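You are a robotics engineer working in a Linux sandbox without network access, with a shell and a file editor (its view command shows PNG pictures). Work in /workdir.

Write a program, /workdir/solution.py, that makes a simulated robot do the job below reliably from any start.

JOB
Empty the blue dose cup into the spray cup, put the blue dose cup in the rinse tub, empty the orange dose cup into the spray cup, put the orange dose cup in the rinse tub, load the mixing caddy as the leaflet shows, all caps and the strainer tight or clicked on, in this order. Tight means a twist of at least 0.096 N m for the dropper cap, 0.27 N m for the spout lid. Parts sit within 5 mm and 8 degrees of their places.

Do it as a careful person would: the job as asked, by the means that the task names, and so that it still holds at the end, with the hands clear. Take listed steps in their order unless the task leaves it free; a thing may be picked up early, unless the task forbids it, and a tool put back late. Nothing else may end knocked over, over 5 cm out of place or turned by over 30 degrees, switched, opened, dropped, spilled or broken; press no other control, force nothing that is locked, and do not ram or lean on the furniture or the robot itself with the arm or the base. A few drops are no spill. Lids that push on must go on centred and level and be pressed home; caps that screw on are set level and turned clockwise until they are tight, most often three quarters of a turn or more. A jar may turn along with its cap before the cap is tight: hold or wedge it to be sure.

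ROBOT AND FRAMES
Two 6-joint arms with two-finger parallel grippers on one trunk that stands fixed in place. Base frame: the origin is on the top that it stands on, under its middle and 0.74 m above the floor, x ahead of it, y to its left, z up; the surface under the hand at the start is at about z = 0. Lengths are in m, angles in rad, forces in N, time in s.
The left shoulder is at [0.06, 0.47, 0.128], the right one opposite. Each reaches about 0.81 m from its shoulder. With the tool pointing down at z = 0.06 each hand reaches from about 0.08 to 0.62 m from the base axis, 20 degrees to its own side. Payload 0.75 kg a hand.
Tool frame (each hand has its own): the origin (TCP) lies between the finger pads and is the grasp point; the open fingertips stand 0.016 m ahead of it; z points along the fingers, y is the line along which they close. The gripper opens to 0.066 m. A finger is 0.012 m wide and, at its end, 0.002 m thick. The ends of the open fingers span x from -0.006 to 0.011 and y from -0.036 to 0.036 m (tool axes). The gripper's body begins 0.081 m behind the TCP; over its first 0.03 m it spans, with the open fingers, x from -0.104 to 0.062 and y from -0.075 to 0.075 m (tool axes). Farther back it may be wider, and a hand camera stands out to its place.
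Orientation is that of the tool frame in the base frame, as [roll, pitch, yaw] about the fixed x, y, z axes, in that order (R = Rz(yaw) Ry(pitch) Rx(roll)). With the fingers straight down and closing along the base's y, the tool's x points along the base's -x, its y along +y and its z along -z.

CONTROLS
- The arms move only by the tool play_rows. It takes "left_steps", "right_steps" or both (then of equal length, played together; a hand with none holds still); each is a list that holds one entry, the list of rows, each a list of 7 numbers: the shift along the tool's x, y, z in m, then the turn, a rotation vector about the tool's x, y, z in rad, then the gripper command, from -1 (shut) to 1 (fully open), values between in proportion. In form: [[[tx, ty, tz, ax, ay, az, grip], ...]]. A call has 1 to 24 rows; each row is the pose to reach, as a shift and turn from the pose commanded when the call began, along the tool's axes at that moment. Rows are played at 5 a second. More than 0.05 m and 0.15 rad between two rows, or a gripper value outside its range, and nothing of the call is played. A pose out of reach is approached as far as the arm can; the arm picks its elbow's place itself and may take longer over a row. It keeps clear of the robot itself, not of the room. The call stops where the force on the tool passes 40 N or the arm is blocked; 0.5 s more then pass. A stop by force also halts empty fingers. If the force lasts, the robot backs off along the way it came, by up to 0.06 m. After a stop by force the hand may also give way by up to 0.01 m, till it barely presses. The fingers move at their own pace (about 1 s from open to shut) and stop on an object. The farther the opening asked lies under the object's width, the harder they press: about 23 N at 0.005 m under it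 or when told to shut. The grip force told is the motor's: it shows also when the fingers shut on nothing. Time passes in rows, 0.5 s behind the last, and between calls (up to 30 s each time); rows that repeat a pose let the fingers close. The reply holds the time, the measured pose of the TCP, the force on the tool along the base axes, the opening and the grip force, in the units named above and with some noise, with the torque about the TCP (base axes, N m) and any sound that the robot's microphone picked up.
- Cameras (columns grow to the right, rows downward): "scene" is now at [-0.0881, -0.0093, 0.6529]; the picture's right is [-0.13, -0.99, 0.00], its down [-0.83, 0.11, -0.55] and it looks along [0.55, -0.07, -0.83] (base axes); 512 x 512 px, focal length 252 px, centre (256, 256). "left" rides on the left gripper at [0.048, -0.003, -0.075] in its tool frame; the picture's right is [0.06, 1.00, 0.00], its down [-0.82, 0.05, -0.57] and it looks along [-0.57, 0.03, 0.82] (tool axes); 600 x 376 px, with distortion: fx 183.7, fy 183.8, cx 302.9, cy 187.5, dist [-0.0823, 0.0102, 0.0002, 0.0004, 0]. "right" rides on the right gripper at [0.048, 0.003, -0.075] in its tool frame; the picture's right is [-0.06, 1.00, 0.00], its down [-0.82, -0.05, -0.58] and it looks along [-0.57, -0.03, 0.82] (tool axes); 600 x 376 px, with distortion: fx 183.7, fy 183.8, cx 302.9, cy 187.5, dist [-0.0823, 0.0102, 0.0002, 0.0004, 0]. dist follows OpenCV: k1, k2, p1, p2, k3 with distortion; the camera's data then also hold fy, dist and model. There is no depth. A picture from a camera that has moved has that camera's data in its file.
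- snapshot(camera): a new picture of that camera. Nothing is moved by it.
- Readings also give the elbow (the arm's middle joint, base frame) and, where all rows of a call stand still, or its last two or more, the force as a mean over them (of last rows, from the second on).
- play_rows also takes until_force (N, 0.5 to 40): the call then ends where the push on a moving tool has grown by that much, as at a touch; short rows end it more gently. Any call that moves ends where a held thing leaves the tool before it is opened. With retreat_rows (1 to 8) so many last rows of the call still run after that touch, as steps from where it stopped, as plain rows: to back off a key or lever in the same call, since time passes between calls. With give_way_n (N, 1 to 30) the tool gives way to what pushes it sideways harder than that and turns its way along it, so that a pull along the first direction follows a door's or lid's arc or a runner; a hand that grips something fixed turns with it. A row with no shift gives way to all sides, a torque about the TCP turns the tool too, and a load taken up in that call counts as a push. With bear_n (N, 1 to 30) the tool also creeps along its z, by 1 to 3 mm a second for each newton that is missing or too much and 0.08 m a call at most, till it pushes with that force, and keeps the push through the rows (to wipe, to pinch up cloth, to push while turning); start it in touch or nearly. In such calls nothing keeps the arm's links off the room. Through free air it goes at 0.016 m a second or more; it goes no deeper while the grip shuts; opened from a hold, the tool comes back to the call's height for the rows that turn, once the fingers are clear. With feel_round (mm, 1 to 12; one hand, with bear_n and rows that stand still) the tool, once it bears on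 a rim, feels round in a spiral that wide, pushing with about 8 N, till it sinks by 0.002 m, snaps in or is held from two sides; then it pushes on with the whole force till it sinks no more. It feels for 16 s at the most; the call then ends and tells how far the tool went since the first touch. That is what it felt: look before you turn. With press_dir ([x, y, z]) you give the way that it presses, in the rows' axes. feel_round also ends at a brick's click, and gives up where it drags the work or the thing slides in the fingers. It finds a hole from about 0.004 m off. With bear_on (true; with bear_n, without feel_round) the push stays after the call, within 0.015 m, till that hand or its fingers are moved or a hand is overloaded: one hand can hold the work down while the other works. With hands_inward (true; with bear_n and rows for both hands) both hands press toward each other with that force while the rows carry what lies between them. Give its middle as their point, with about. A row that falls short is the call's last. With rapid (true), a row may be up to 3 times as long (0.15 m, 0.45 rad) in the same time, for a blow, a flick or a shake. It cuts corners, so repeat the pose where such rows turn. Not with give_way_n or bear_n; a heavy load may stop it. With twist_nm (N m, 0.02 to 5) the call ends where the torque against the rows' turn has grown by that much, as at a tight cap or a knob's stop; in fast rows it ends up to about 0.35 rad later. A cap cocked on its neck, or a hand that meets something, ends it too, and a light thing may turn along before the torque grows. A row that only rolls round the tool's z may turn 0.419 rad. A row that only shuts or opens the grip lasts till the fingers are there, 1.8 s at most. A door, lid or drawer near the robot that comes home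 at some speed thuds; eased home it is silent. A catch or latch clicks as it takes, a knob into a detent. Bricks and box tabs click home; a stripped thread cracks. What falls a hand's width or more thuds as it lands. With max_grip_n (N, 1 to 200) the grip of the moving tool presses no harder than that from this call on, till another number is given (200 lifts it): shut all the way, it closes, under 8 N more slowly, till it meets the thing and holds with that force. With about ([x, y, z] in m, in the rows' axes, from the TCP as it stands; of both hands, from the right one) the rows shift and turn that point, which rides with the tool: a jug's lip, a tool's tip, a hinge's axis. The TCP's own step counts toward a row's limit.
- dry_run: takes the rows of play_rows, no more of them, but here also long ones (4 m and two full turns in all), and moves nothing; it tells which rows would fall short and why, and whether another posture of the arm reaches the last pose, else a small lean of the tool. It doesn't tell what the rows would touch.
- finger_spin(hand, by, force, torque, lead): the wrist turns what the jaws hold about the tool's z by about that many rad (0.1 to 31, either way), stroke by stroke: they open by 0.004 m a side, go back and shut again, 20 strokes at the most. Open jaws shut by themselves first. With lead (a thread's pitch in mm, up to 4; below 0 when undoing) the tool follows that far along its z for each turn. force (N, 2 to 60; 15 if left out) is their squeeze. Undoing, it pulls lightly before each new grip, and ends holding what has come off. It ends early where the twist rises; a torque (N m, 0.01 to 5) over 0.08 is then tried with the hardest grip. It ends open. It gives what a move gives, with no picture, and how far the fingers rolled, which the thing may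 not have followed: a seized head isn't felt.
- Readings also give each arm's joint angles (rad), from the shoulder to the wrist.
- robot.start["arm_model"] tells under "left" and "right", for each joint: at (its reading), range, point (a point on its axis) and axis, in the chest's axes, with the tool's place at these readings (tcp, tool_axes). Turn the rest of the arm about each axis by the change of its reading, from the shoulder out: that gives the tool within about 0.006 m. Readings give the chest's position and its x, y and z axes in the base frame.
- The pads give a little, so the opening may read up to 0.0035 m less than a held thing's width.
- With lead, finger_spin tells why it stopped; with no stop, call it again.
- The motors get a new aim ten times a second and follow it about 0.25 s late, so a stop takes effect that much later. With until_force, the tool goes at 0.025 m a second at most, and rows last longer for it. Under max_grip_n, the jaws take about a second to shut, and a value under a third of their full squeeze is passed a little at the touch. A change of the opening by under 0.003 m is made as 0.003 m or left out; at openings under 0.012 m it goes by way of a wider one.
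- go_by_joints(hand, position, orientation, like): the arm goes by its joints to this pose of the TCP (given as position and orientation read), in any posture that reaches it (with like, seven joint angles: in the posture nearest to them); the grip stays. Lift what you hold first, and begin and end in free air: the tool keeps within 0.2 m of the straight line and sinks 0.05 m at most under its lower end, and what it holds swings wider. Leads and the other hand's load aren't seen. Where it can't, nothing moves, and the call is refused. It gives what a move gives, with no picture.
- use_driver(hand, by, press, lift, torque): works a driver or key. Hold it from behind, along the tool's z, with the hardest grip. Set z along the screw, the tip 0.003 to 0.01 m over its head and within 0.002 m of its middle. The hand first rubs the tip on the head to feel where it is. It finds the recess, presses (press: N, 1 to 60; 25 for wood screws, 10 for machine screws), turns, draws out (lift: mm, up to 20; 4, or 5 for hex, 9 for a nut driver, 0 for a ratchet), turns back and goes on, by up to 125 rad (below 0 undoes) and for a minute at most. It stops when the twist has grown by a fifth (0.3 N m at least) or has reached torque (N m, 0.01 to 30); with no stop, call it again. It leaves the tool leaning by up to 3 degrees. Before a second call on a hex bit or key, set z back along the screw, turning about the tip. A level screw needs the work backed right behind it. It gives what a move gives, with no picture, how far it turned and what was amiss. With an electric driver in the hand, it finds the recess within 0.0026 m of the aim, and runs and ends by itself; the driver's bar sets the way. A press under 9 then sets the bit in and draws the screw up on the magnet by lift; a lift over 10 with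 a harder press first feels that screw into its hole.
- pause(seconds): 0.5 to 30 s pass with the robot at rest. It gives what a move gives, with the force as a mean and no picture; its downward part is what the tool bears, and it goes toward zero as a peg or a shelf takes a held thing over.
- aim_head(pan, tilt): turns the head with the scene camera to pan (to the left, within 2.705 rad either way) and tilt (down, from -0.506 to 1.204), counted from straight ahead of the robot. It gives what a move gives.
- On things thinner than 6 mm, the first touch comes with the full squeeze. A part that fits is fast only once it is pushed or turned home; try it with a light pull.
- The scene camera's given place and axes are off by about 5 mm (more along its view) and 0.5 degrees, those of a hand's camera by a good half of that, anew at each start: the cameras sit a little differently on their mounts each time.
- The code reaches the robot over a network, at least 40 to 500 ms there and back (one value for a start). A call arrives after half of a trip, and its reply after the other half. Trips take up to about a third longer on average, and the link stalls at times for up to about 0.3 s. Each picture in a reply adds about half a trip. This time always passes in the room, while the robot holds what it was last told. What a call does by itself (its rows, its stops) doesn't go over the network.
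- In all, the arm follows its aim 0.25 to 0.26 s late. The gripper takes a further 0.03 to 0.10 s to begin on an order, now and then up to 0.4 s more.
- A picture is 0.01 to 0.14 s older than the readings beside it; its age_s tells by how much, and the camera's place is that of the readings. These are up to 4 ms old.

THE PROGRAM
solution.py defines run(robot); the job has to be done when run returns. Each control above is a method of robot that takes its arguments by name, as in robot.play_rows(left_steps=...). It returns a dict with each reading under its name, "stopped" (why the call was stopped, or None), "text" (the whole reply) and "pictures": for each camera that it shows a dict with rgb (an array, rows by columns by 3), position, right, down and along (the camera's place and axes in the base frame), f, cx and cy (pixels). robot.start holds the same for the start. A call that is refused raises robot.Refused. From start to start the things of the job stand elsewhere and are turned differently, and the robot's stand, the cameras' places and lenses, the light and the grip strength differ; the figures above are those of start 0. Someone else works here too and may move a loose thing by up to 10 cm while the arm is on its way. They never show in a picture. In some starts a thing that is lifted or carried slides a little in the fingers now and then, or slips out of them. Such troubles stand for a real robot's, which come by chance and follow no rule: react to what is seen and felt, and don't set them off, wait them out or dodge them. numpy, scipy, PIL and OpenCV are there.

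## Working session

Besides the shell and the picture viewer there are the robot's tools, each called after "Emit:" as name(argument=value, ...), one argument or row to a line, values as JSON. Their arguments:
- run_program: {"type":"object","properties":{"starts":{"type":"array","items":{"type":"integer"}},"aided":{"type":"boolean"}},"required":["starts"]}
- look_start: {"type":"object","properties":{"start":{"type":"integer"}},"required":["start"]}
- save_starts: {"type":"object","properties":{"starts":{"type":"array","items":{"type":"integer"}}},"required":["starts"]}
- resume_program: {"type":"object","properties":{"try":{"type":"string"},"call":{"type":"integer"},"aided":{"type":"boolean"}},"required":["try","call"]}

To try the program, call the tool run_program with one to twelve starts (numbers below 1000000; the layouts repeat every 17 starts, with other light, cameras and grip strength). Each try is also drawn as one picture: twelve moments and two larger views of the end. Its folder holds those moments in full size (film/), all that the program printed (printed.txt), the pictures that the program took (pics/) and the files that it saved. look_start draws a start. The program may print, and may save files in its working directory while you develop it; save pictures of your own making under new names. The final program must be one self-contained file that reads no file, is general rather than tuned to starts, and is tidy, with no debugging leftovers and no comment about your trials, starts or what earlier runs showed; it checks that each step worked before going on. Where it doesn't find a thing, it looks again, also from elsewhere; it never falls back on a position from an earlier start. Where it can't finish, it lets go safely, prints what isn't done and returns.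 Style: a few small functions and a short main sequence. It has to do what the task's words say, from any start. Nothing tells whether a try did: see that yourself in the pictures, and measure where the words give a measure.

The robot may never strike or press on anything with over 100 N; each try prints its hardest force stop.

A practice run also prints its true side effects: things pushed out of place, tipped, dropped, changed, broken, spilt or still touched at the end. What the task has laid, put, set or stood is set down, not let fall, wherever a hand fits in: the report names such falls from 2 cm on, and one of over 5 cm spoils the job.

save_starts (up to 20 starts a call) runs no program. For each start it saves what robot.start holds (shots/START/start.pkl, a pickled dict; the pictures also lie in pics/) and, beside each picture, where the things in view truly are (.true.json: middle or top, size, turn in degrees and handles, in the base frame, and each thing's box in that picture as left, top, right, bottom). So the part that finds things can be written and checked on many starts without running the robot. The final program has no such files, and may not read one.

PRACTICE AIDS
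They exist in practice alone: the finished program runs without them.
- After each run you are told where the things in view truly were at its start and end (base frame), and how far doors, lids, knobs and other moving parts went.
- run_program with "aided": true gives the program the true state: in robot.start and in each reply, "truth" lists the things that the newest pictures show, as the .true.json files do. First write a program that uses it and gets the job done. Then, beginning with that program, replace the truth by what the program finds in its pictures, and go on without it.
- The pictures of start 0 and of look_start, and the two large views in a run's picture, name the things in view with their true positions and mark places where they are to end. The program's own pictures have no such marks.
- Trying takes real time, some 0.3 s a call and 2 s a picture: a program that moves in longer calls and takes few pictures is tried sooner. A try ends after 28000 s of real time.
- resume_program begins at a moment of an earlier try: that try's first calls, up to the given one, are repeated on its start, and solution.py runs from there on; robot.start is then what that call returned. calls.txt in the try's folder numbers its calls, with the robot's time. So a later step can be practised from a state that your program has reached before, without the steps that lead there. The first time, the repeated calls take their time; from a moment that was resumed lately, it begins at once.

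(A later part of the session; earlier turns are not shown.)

View /workdir/view/leaf0.png

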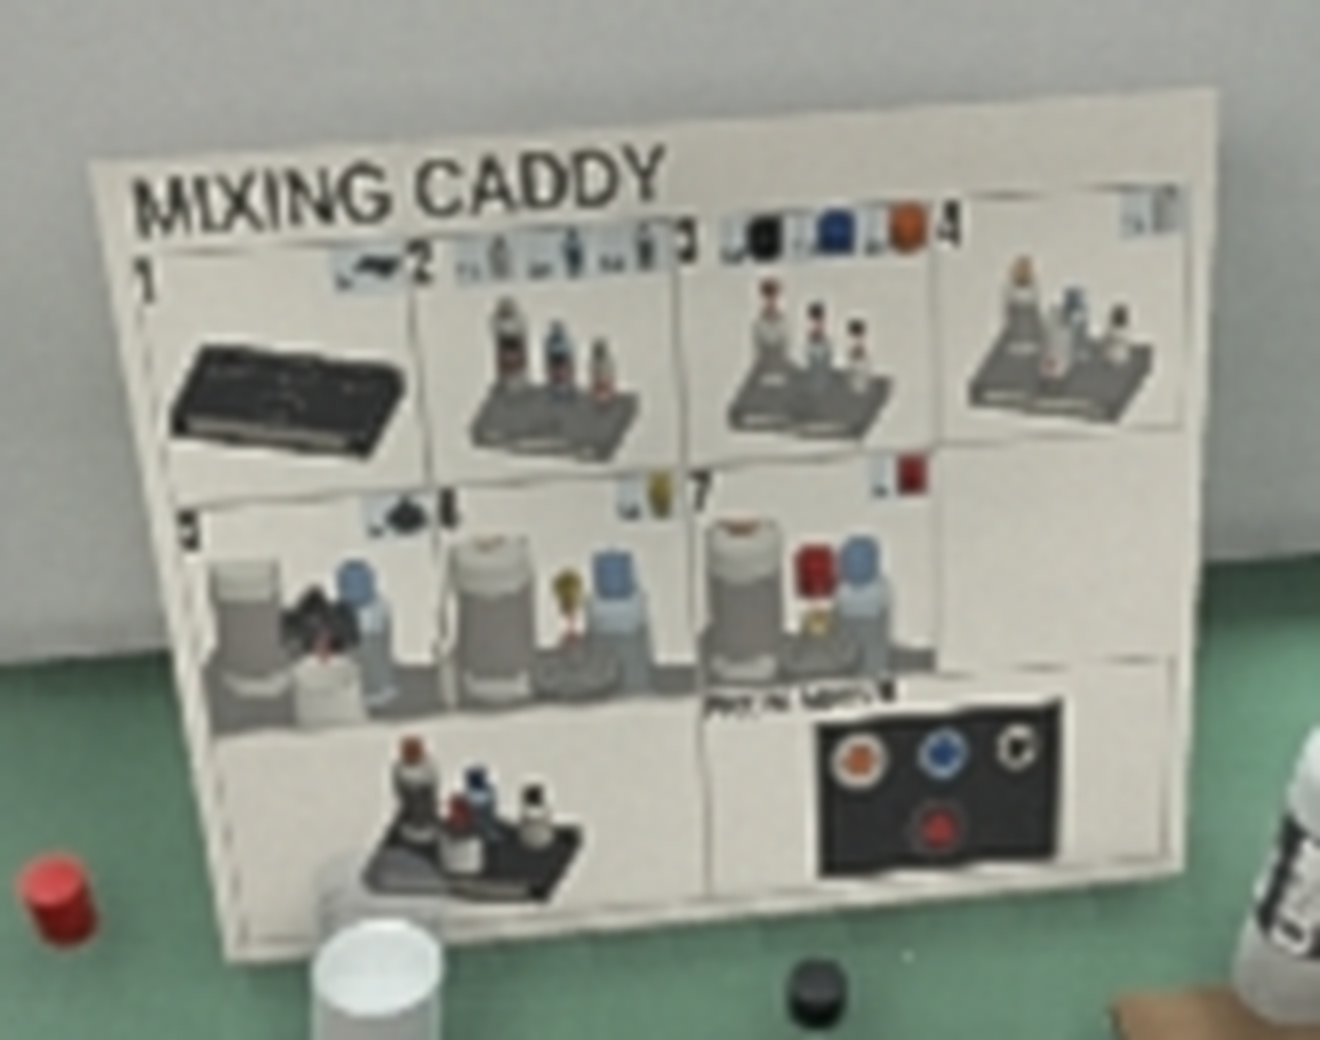

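View /workdir/view/all0.png

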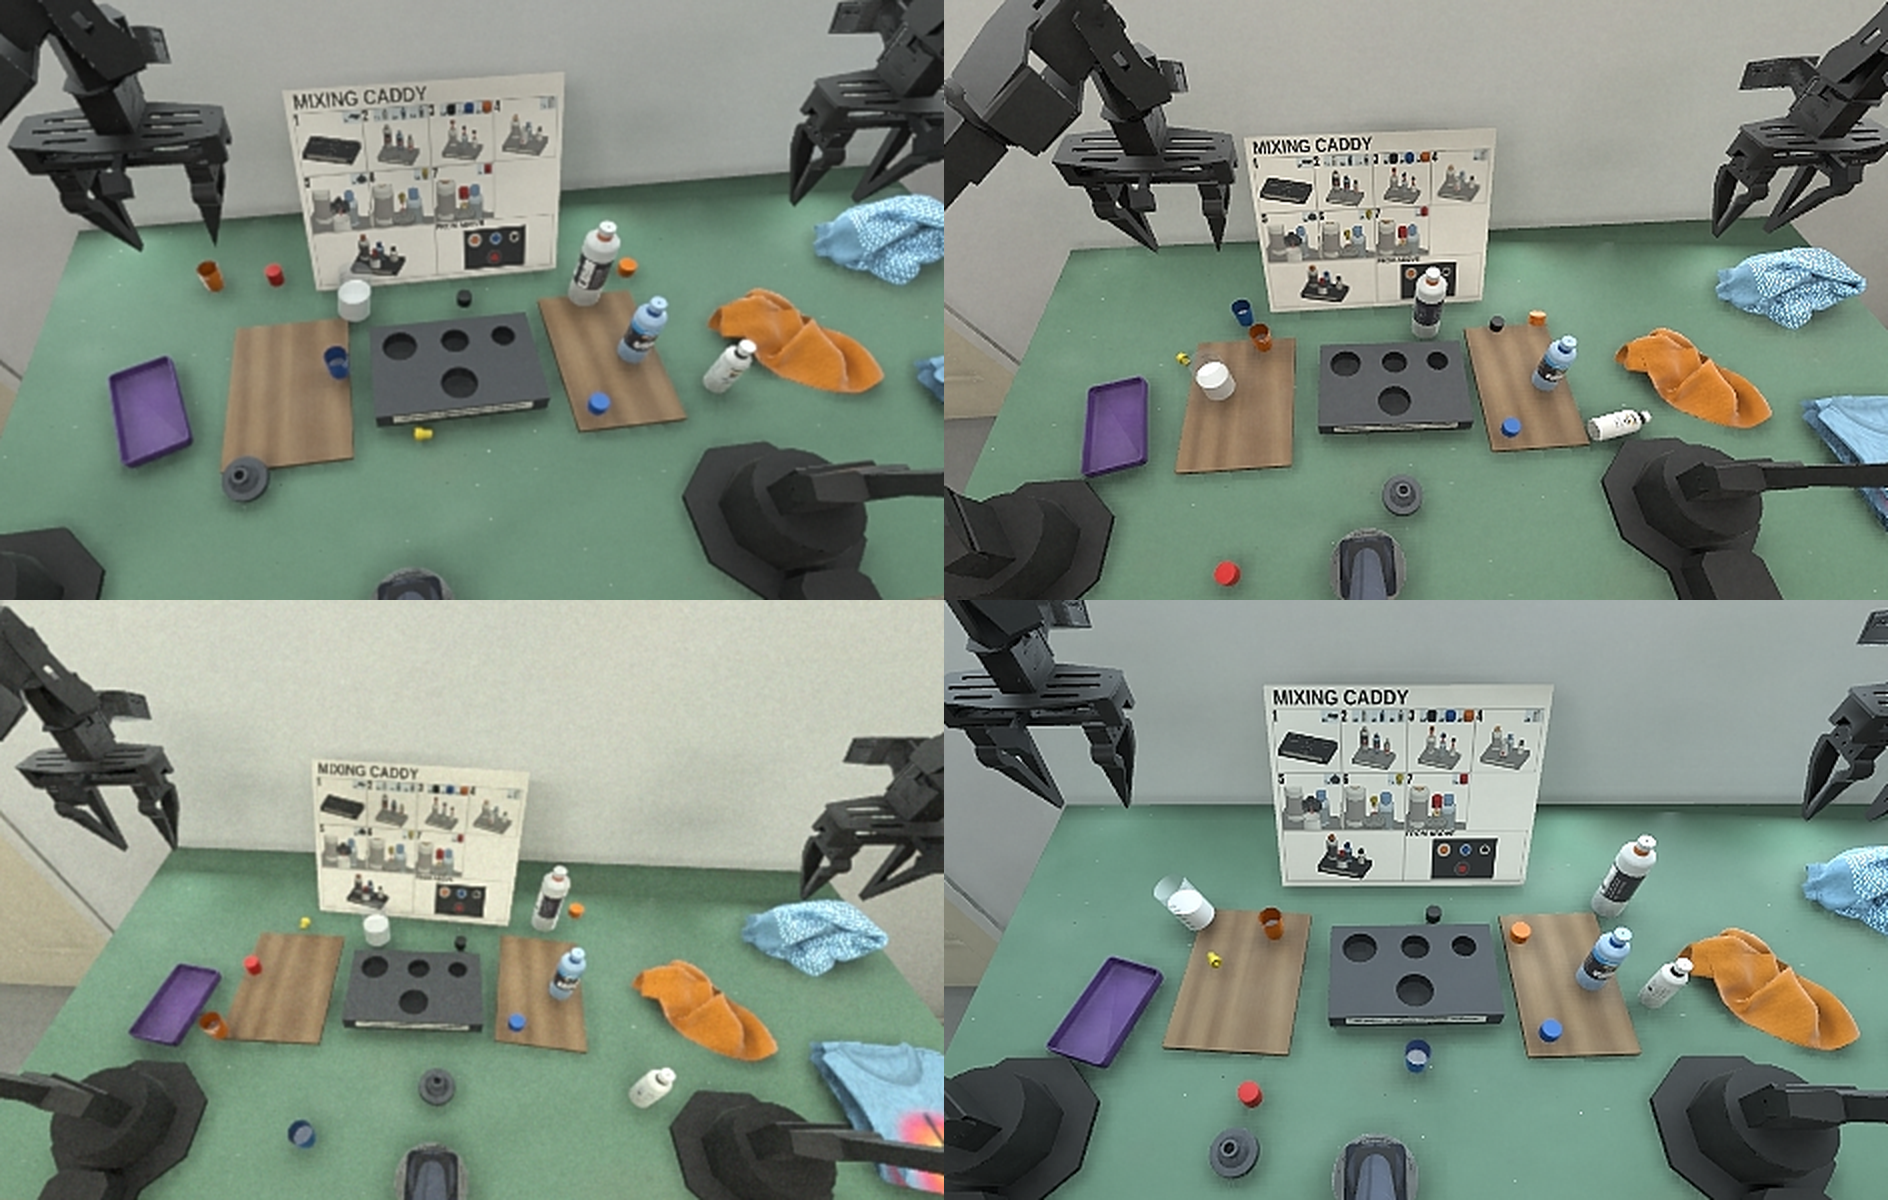

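View /workdir/view/all1.png

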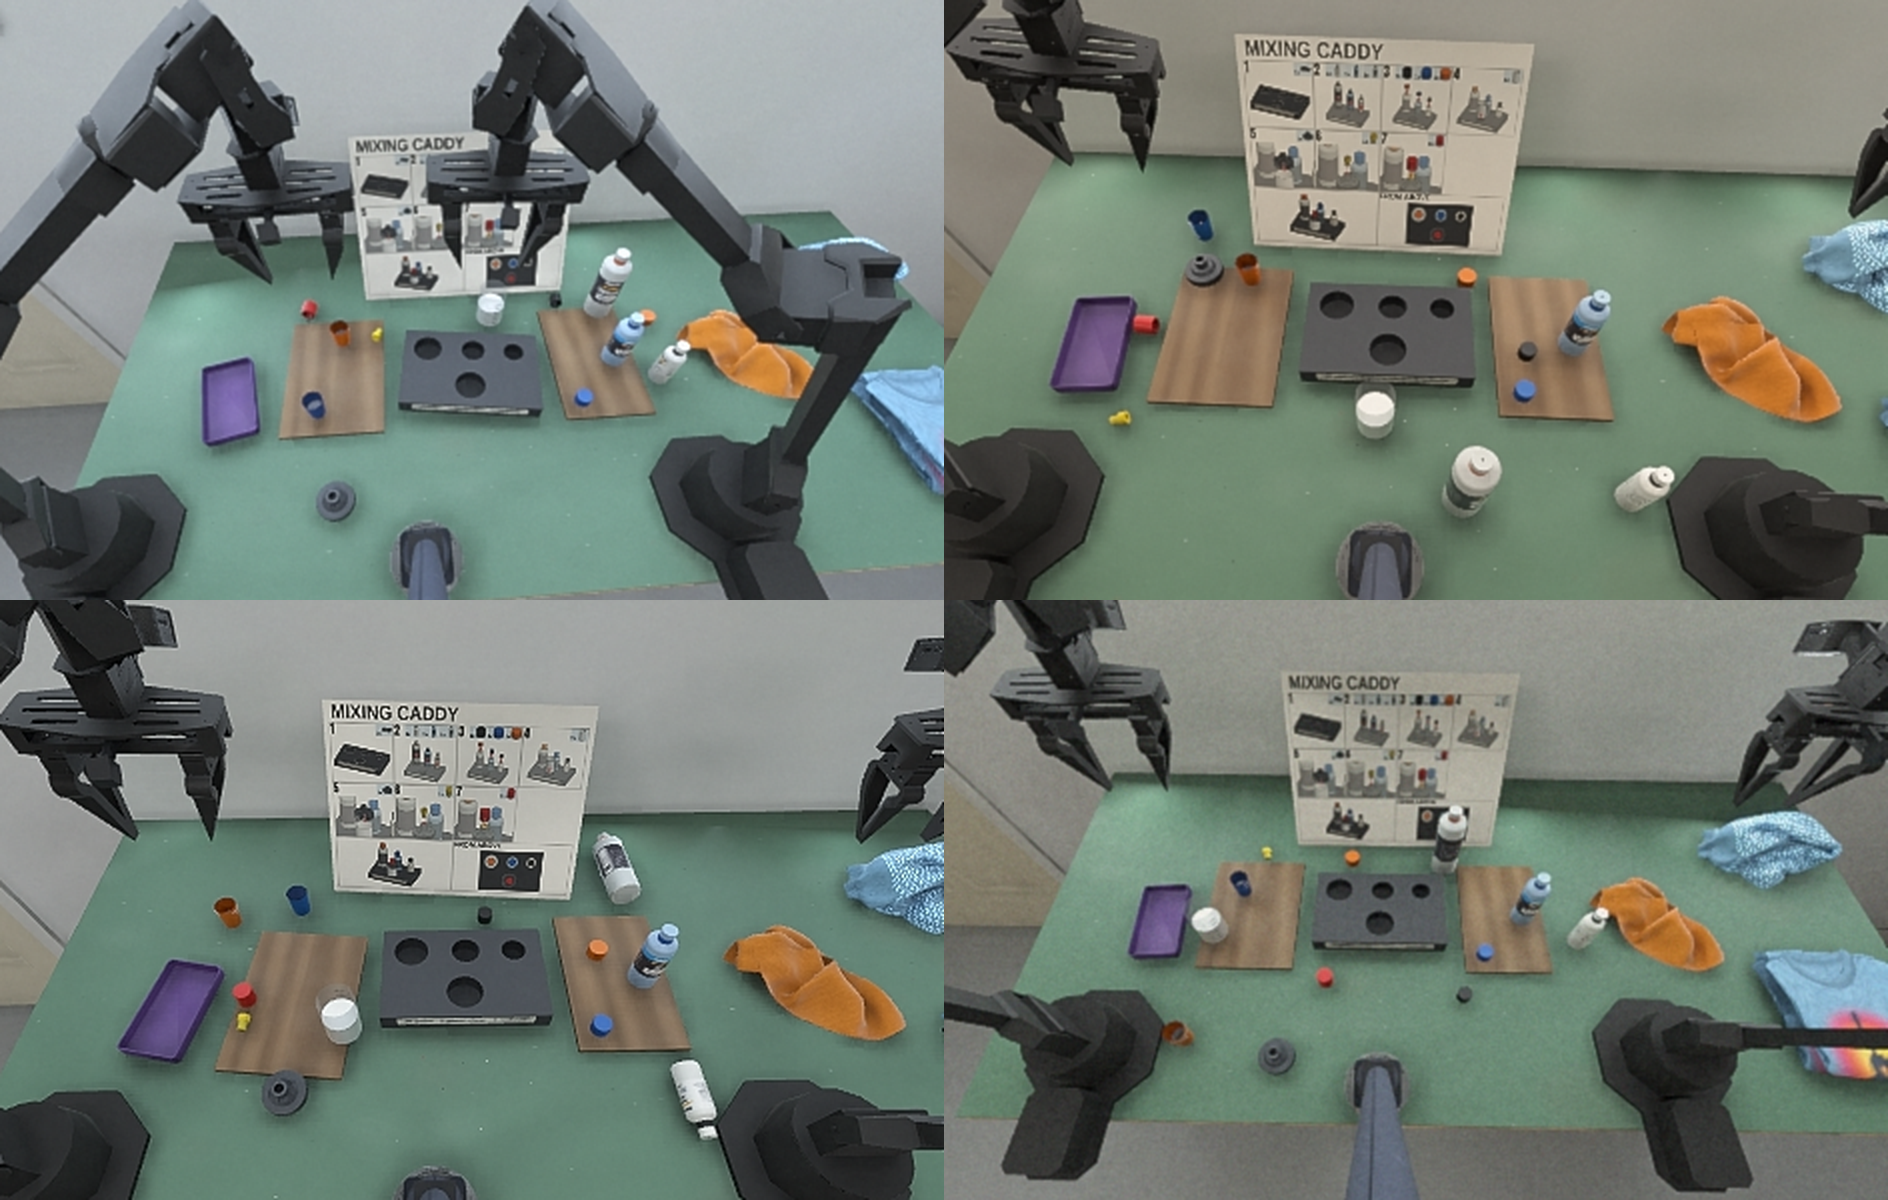

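View /workdir/view/all2.png

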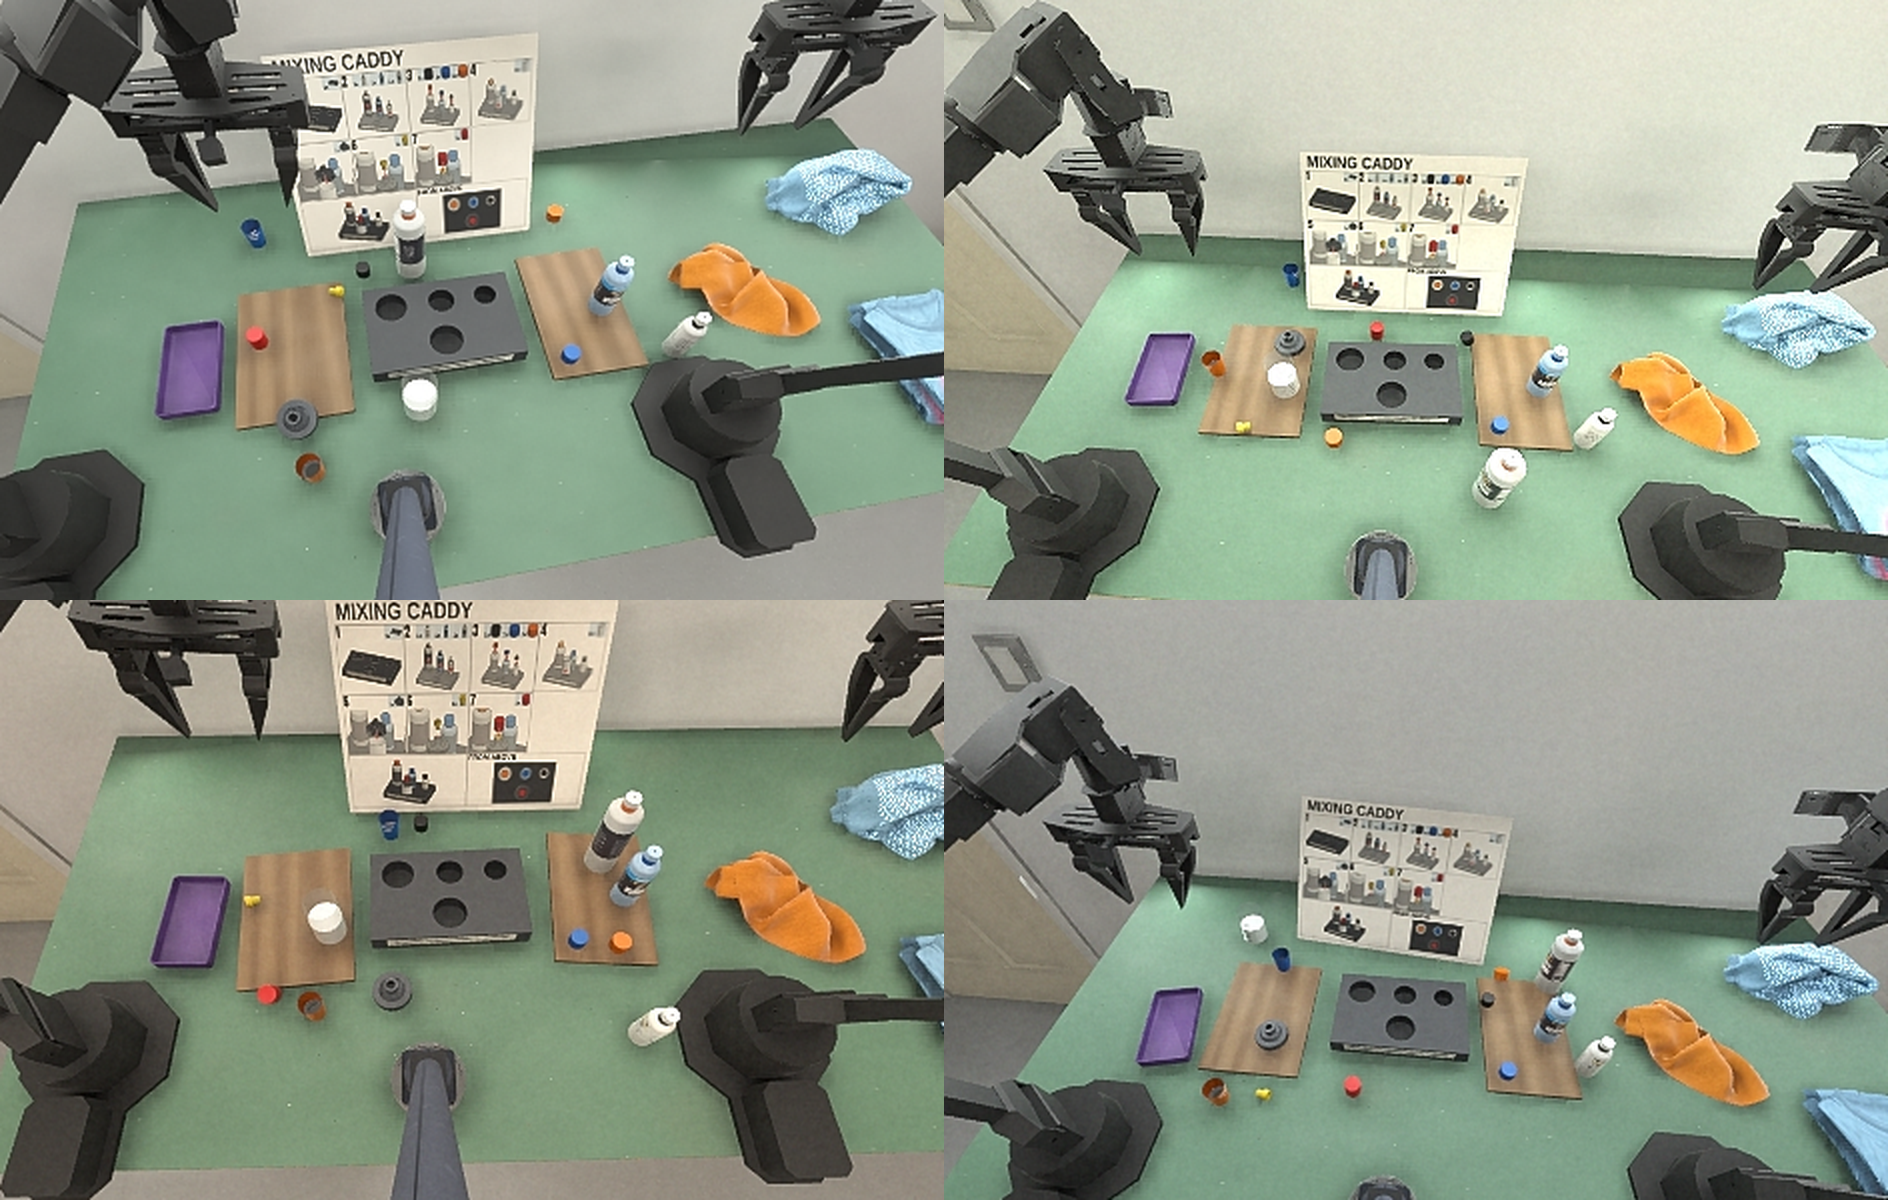

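View /workdir/view/all3.png

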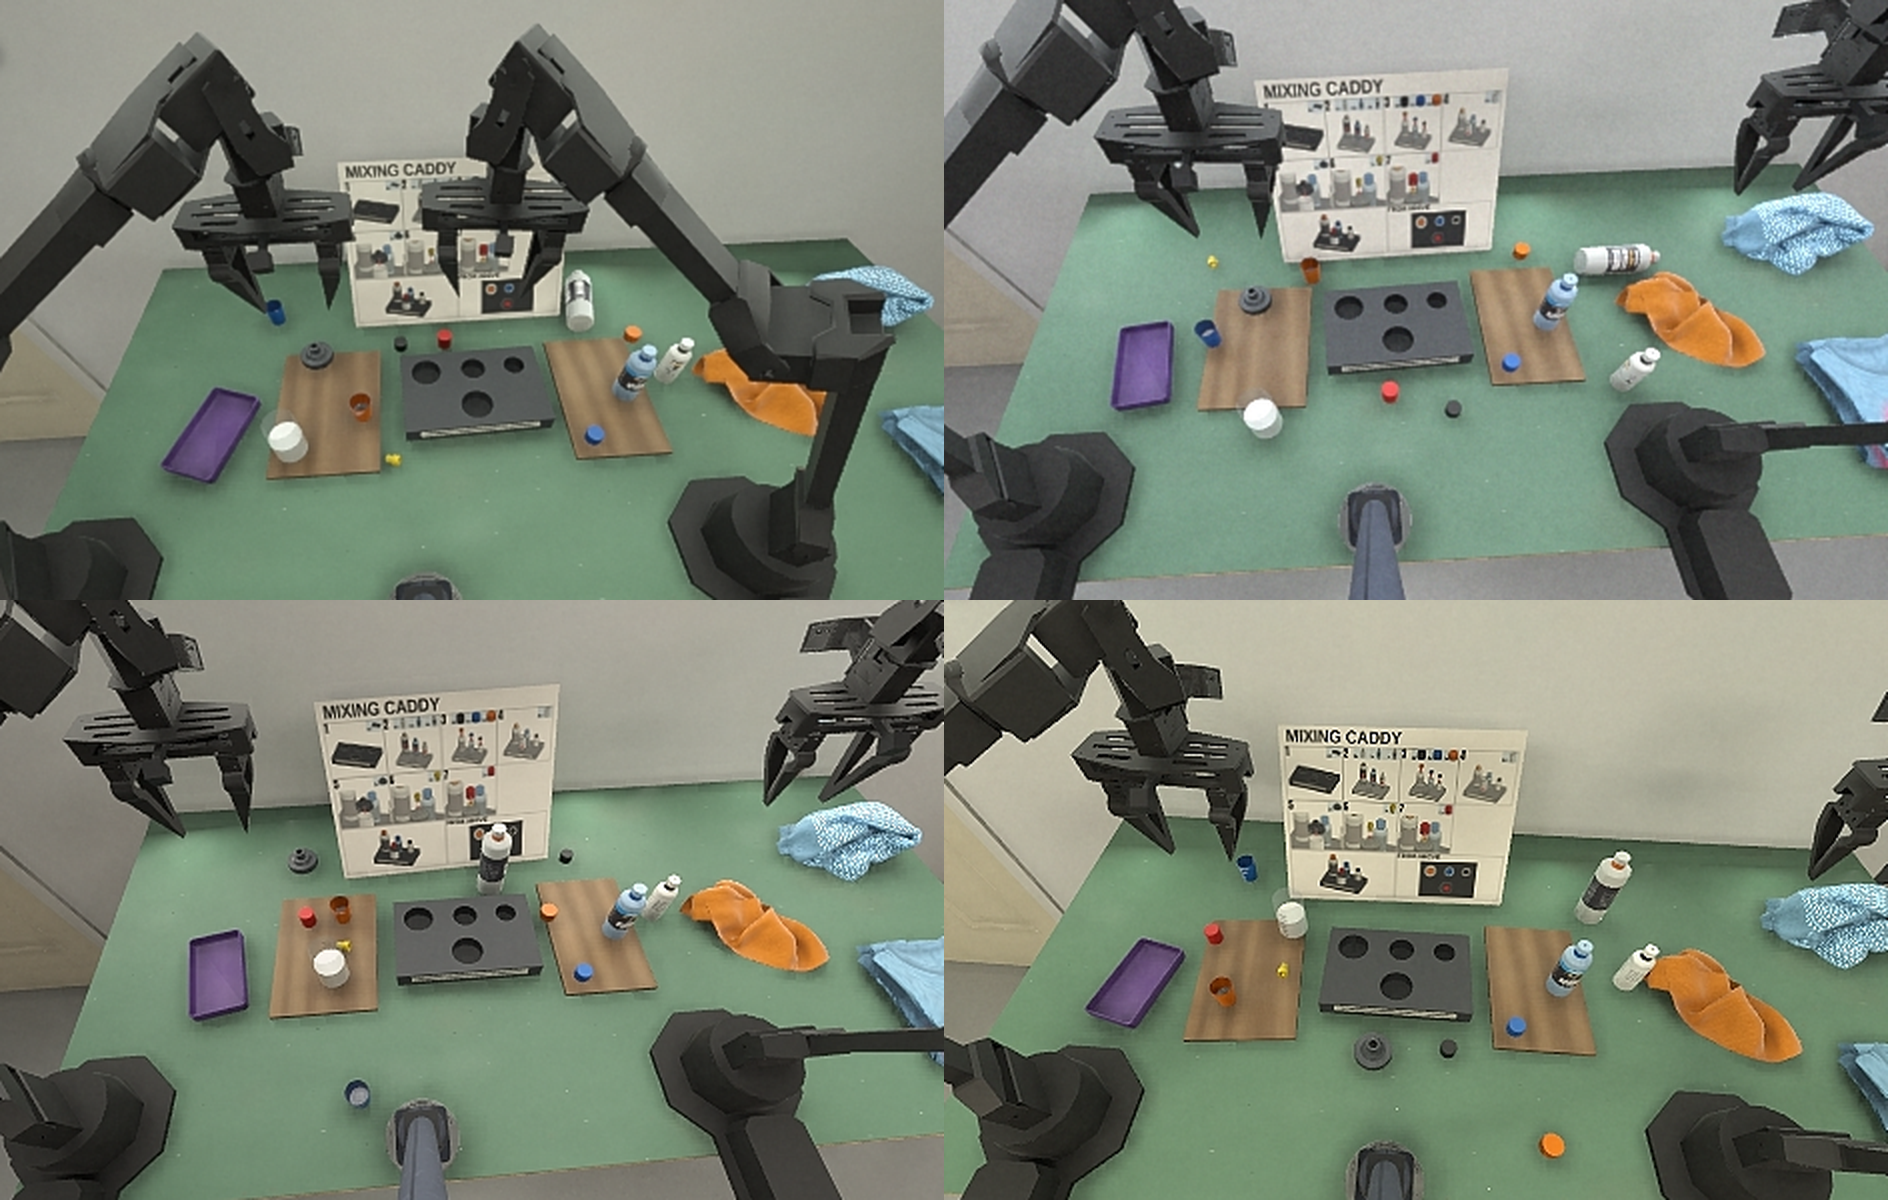

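```bash
cd /workdir; cat > solution.py <<'EOF'
import numpy as np, time, os, sys
from scipy.spatial.transform import Rotation as Rot
def run(robot):
    print(os.getcwd(), sys.path, os.listdir('.'))
    print([a for a in dir(robot) if not a.startswith('_')])
    s=robot.start
    def show(tag,r,t):
        print('=====',tag,'real',round(time.time()-t,2), list(r.keys()), list(r['pictures'].keys())); print(r['text'])
    t=time.time(); r=robot.play_rows(left_steps=[[[0,0,0.01*i,0,0,0,1] for i in range(1,11)]]); show('down',r,t)
    print(r.get('truth'))
    t=time.time(); r=robot.snapshot(camera='left'); show('snap',r,t)
    t=time.time(); r=robot.pause(seconds=1); show('pause',r,t)
    t=time.time(); r=robot.dry_run(left_steps=[[[-0.5,0,0,0,0,0,1]]]); show('dry',r,t)
    t=time.time(); r=robot.go_by_joints(hand='right',position=[0.3,-0.15,0.2],orientation=[3.14,0,3.14]); show('gbj',r,t)
    t=time.time(); r=robot.snapshot(camera='right'); show('snap',r,t)
    t=time.time(); r=robot.play_rows(right_steps=[[[0,0,0.01*i,0,0,0,1] for i in range(1,9)]]); show('down',r,t)
    t=time.time(); r=robot.aim_head(pan=0,tilt=1.0); show('head',r,t)
    t=time.time(); r=robot.snapshot(camera='right'); show('snap',r,t)
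    t=time.time(); r=robot.play_rows(right_steps=[[[0,0,0,0,0,0,-1] for i in range(1,6)]]); show('shut',r,t)
    t=time.time(); r=robot.snapshot(camera='right'); show('snap',r,t)
    t=time.time(); r=robot.finger_spin(hand='right',by=3,lead=2); show('spin',r,t)
EOF
```

```text
(no output)
```

Emit:
run_program(
  starts=[0],
  aided=true,
)

```text
start 0: the program ran to its end; ended at 15 s after 12 calls; force stops 0; side effects: none; picture: runs/002_start0/film.png
truly, at the start (base frame, m): blue dose cup middle [0.354, 0.075, 0.03], turned -21.0 degrees; spray cup middle [0.48, 0.043, 0.045], turned 119.0 degrees; rinse tub inside top [0.322, 0.349, 0.004], turned -71.0 degrees; orange dose cup middle [0.566, 0.284, 0.022], turned -128.0 degrees; mixing caddy middle [0.336, -0.1, 0.016], turned -90.0 degrees; reducer dropper middle [0.458, -0.338, 0.082], turned 135.0 degrees; gloss dropper middle [0.333, -0.378, 0.067], turned -90.0 degrees; paint dropper middle [0.266, -0.489, 0.049], turned -98.0 degrees; dropper cap middle [0.509, -0.433, 0.01], turned 20.0 degrees; dropper cap middle [0.245, -0.295, 0.018], turned 90.0 degrees; dropper cap middle [0.475, -0.137, 0.01], turned -108.0 degrees; spout lid middle [0.194, 0.203, 0.022], turned -176.0 degrees; paint strainer middle [0.234, -0.04, 0.007], turned -22.0 degrees; dust cap middle [0.565, 0.18, 0.014], turned -24.0 degrees; cup board middle [0.336, 0.15, 0.004], turned -90.0 degrees; polishing cloth middle [0.338, -0.624, 0.017], its own corners [[0.346, -0.633, 0.001], [0.391, -0.539, 0.001], [0.364, -0.552, 0.034], [0.264, -0.756, 0.001]], 26% lying open
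truly, at the end (base frame, m): blue dose cup middle [0.354, 0.075, 0.03], turned -21.0 degrees; spray cup middle [0.48, 0.043, 0.045], turned 119.0 degrees; rinse tub inside top [0.322, 0.349, 0.004], turned -71.0 degrees; orange dose cup middle [0.566, 0.284, 0.022], turned -128.0 degrees; mixing caddy middle [0.336, -0.1, 0.016], turned -90.0 degrees; reducer dropper middle [0.458, -0.338, 0.082], turned 135.0 degrees; gloss dropper middle [0.333, -0.378, 0.067], turned -90.0 degrees; paint dropper middle [0.266, -0.489, 0.049], turned -98.0 degrees; dropper cap middle [0.509, -0.433, 0.01], turned 20.0 degrees; dropper cap middle [0.245, -0.295, 0.018], turned 90.0 degrees; spout lid middle [0.194, 0.203, 0.022], turned -176.0 degrees; paint strainer middle [0.234, -0.04, 0.007], turned -22.0 degrees; dust cap middle [0.565, 0.18, 0.014], turned -24.0 degrees; bottle board middle [0.336, -0.34, 0.004], turned -90.0 degrees; cup board middle [0.336, 0.15, 0.004], turned -90.0 degrees; rinse tub middle [0.322, 0.349, 0.011], turned -71.0 degrees
bow', "right joints allow a turn about the tool's z of", 'chest position', 'chest axes', 'head pan, tilt', 'truth', 'pictures'] []
clock: 12.6
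left_position: [0.3083, 0.1771, 0.2313]
left_orientation: [3.119, -0.014, 3.141]
left_contact_force: [4.2, -5.4, 1.4]
left_mean force: [5.27, -6.2, 2.35]
left_ft_torque: [0.13, 0.07, -0.02]
left_width: 0.066
left_finger_force: 0.1
left_joint angles: [0.869, 0.101, 0.0, 1.435, -0.003, 1.632, 0.869]
left_elbow: [0.118, 0.4019, 0.4201]
right_position: [0.2994, -0.1513, 0.1151]
right_orientation: [-3.138, -0.005, 3.138]
right_contact_force: [2.8, 2.0, 2.9]
right_mean force: [1.58, 1.22, 3.34]
right_ft_torque: [-0.14, 0.19, -0.02]
right_width: 0.0
right_finger_force: 18.4
right_joint angles: [0.925, 0.192, 0.0, 1.705, 0.002, 1.251, 0.929]
right_elbow: [0.1299, -0.378, 0.411]
right joints allow a turn about the tool's z of: [2.094, -3.84]
chest position: [-0.0001, -0.0, 0.1279]
chest axes: [[1.0, 0.0, 0.0], [0.0, 1.0, 0.0], [0.0, 0.0, 1.0]]
head pan, tilt: [-0.002, 1.0]
===== snap real 0.51 ['stopped', 'text', 'taken', 'truth', 'pictures'] ['right']
taken
===== spin real 0.6 ['stopped', 'text', 'clock', 'left_position', 'left_orientation', 'left_contact_force', 'left_mean force', 'left_ft_torque', 'left_width', 'left_finger_force', 'left_joint angles', 'left_elbow', 'right_position', 'right_orientation', 'right_contact_force', 'right_mean force', 'right_ft_torque', 'right_width', 'right_finger_force', 'right_joint angles', 'right_elbow', 'chest position', 'chest axes', 'head pan, tilt', 'fingers rolled', 'strokes', 'truth', 'pictures'] []
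clock: 14.9
left_position: [0.3082, 0.1772, 0.2314]
left_orientation: [3.119, -0.014, 3.141]
left_contact_force: [4.8, -4.9, 1.4]
left_mean force: [4.79, -5.32, 1.74]
left_ft_torque: [0.13, 0.01, -0.04]
left_width: 0.066
left_finger_force: 0.0
left_joint angles: [0.869, 0.099, 0.0, 1.436, -0.003, 1.632, 0.869]
left_elbow: [0.1179, 0.4019, 0.4209]
right_position: [0.2991, -0.1515, 0.1146]
right_orientation: [-3.136, -0.005, 3.138]
right_contact_force: [1.8, 1.0, 3.1]
right_mean force: [1.62, 1.13, 2.79]
right_ft_torque: [-0.09, 0.1, 0.02]
right_width: 0.0
right_finger_force: 18.1
right_joint angles: [0.927, 0.192, 0.0, 1.707, 0.002, 1.25, 0.929]
right_elbow: [0.13, -0.3769, 0.4111]
chest position: [-0.0001, -0.0, 0.1279]
chest axes: [[1.0, 0.0, 0.0], [0.0, 1.0, 0.0], [0.0, 0.0, 1.0]]
head pan, tilt: [-0.002, 1.0]
fingers rolled: 0.0
strokes: 0
stopped: the jaws are shut, and hold nothing
```

```bash
cd /workdir; ls -R runs/002_start0 | head -50; cat runs/002_start0/calls.txt | cut -c1-200; grep -v -E "^(left_|right_|chest|head)" runs/002_start0/printed.txt | cut -c1-700; grep -A22 "===== down" runs/002_start0/printed.txt | head -24 | cut -c1-200
```

```text
runs/002_start0:
calls.txt
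film
film.png
pics
printed.txt
solution.py

runs/002_start0/film:
00_0s.png
01_0s.png
02_6s.png
03_6s.png
04_6s.png
05_6s.png
06_13s.png
07_13s.png
08_13s.png
09_13s.png
10_15s.png
11_15s.png

runs/002_start0/pics:
000_left.json
000_left.png
000_right.json
000_right.png
000_scene.json
000_scene.png
002_left.json
002_left.png
007_right.json
007_right.png
010_right.json
010_right.png
013_right.json
013_right.png
1 2.6 s play_rows
2 2.7 s snapshot
3 4.4 s pause
4 4.5 s dry_run
5 6.4 s go_by_joints
6 6.5 s snapshot
7 8.8 s play_rows
8 10.0 s aim_head
9 10.1 s snapshot
10 12.6 s play_rows
11 12.7 s snapshot
12 14.9 s finger_spin
['Refused', 'start']
===== down real 0.87 ['stopped', 'text', 'clock', 'left_position', 'left_orientation', 'left_contact_force', 'left_ft_torque', 'left_width', 'left_finger_force', 'left_joint angles', 'left_elbow', 'right_position', 'right_orientation', 'right_contact_force', 'right_ft_torque', 'right_width', 'right_finger_force', 'right_joint angles', 'right_elbow', "left joints allow a turn about the tool's z of", 'chest position', 'chest axes', 'head pan, tilt', 'truth', 'pictures'] []
clock: 2.6
left joints allow a turn about the tool's z of: [3.84, -2.094]
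[{'name': 'blue dose cup', 'centre': [0.354, 0.075, 0.03], 'size': [0.035, 0.035, 0.044], 'yaw': -21.0, 'tilt': 0, 'foot_top_z': [0.008, 0.052]}, {'name': 'spray cup', 'centre': [0.48, 0.043, 0.045], 'size': [0.052, 0.052, 0.082], 'yaw': 119.0, 'tilt': 11, 'foot_top_z': [-0.001, 0.091]}, {'name': 'rinse tub inside', 'top': [0.322, 0.349, 0.004], 'size': [0.08, 0.15], 'yaw': -71.0}, {'name': 'orange dose cup', 'centre': [0.566, 0.284, 0.022], 'size': [0.035, 0.035, 0.044], 'yaw': -128.0, 'tilt': 0, 'foot_top_z': [0.0, 0.044]}, {'name': 'mixing caddy', 'centre': [0.336, -0.1, 0.016], 'size': [0.25, 0.16, 0.032], 'yaw': -90.0, 'tilt': 0, 'foot_top_z': [0.0, 0.032]}, {'name': 'reducer dropper', 
===== snap real 0.53 ['stopped', 'text', 'taken', 'truth', 'pictures'] ['left']
taken
===== pause real 0.47 ['stopped', 'text', 'clock', 'left_position', 'left_orientation', 'left_contact_force', 'left_mean force', 'left_ft_torque', 'left_width', 'left_finger_force', 'left_joint angles', 'left_elbow', 'right_position', 'right_orientation', 'right_contact_force', 'right_mean force', 'right_ft_torque', 'right_width', 'right_finger_force', 'right_joint angles', 'right_elbow', 'chest position', 'chest axes', 'head pan, tilt', 'truth', 'pictures'] []
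clock: 4.4
===== dry real 0.12 ['stopped', 'text', 'left hand would fall short', 'truth', 'pictures'] []
left hand would fall short: row 1 (row 1: the arm is stretched; short by 0.316 m and 0.0 rad; no clear posture reaches the last pose from here)
===== gbj real 0.67 ['stopped', 'text', 'clock', 'left_position', 'left_orientation', 'left_contact_force', 'left_ft_torque', 'left_width', 'left_finger_force', 'left_joint angles', 'left_elbow', 'right_position', 'right_orientation', 'right_contact_force', 'right_ft_torque', 'right_width', 'right_finger_force', 'right_joint angles', 'right_elbow', 'chest position', 'chest axes', 'head pan, tilt', 'truth', 'pictures'] []
clock: 6.4
===== snap real 0.63 ['stopped', 'text', 'taken', 'truth', 'pictures'] ['right']
taken
===== down real 0.71 ['stopped', 'text', 'clock', 'left_position', 'left_orientation', 'left_contact_force', 'left_ft_torque', 'left_width', 'left_finger_force', 'left_joint angles', 'left_elbow', 'right_position', 'right_orientation', 'right_contact_force', 'right_ft_torque', 'right_width', 'right_finger_force', 'right_joint angles', 'right_elbow', "right joints allow a turn about the tool's z of", 'chest position', 'chest axes', 'head pan, tilt', 'truth', 'pictures'] []
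clock: 8.8
right joints allow a turn about the tool's z of: [2.094, -3.84]
===== head real 0.34 ['stopped', 'text', 'clock', 'left_position', 'left_orientation', 'left_contact_force', 'left_ft_torque', 'left_width', 'left_finger_force', 'left_joint angles', 'left_elbow', 'right_position', 'right_orientation', 'right_contact_force', 'right_ft_torque', 'right_width', 'right_finger_force', 'right_joint angles', 'right_elbow', 'chest position', 'chest axes', 'head pan, tilt', 'truth', 'pictures'] []
clock: 10.0
===== snap real 0.51 ['stopped', 'text', 'taken', 'truth', 'pictures'] ['right']
taken
===== shut real 0.6 ['stopped', 'text', 'clock', 'left_position', 'left_orientation', 'left_contact_force', 'left_mean force', 'left_ft_torque', 'left_width', 'left_finger_force', 'left_joint angles', 'left_elbow', 'right_position', 'right_orientation', 'right_contact_force', 'right_mean force', 'right_ft_torque', 'right_width', 'right_finger_force', 'right_joint angles', 'right_elbow', "right joints allow a turn about the tool's z of", 'chest position', 'chest axes', 'head pan, tilt', 'truth', 'pictures'] []
clock: 12.6
right joints allow a turn about the tool's z of: [2.094, -3.84]
===== snap real 0.51 ['stopped', 'text', 'taken', 'truth', 'pictures'] ['right']
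taken
===== spin real 0.6 ['stopped', 'text', 'clock', 'left_position', 'left_orientation', 'left_contact_force', 'left_mean force', 'left_ft_torque', 'left_width', 'left_finger_force', 'left_joint angles', 'left_elbow', 'right_position', 'right_orientation', 'right_contact_force', 'right_mean force', 'right_ft_torque', 'right_width', 'right_finger_force', 'right_joint angles', 'right_elbow', 'chest position', 'chest axes', 'head pan, tilt', 'fingers rolled', 'strokes', 'truth', 'pictures'] []
clock: 14.9
fingers rolled: 0.0
strokes: 0
stopped: the jaws are shut, and hold nothing
===== down real 0.87 ['stopped', 'text', 'clock', 'left_position', 'left_orientation', 'left_contact_force', 'left_ft_torque', 'left_width', 'left_finger_force', 'left_joint angles', 'left_elbow', 'ri
clock: 2.6
left_position: [0.3091, 0.1763, 0.2313]
left_orientation: [3.117, -0.014, 3.141]
left_contact_force: [9.5, -10.8, 4.7]
left_ft_torque: [0.22, 0.07, -0.02]
left_width: 0.066
left_finger_force: 0.0
left_joint angles: [0.869, 0.106, 0.0, 1.428, -0.005, 1.635, 0.869]
left_elbow: [0.119, 0.3998, 0.4201]
right_position: [0.3, -0.4699, 0.3266]
right_orientation: [-3.14, -0.007, -3.138]
right_contact_force: [0.0, -1.2, -1.0]
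right_ft_torque: [0.07, -0.23, 0.03]
right_width: 0.066
right_finger_force: 0.1
right_joint angles: [0.002, -0.337, 0.0, 1.583, -0.002, 1.902, -0.003]
right_elbow: [0.0171, -0.47, 0.4309]
left joints allow a turn about the tool's z of: [3.84, -2.094]
chest position: [-0.0001, -0.0, 0.1279]
chest axes: [[1.0, 0.0, 0.0], [0.0, 1.0, 0.0], [0.0, 0.0, 1.0]]
head pan, tilt: [-0.129, 0.986]
[{'name': 'blue dose cup', 'centre': [0.354, 0.075, 0.03], 'size': [0.035, 0.035, 0.044], 'yaw': -21.0, 'tilt': 0, 'foot_top_z': [0.008, 0.052]}, {'name': 'spray cup', 'centre': [0.48, 0.043, 0.045], 
--
```

```bash
cd /workdir; python3 -c "
from PIL import Image
d='runs/002_start0/pics/'
ims=[Image.open(d+n+'.png').convert('RGB').resize((960,602),Image.LANCZOS) for n in ['002_left','007_right','010_right','013_right']]
W=Image.new('RGB',(1920,1204))
for j,im in enumerate(ims): W.paste(im,((j%2)*960,(j//2)*602))
W.save('view/a.png')
"; python3 -c "
from PIL import Image
print(Image.open('/workdir/runs/002_start0/film.png').size, Image.open('/workdir/runs/002_start0/film/11_15s.png').size)"
```

```text
(1280, 1000) (640, 400)
```

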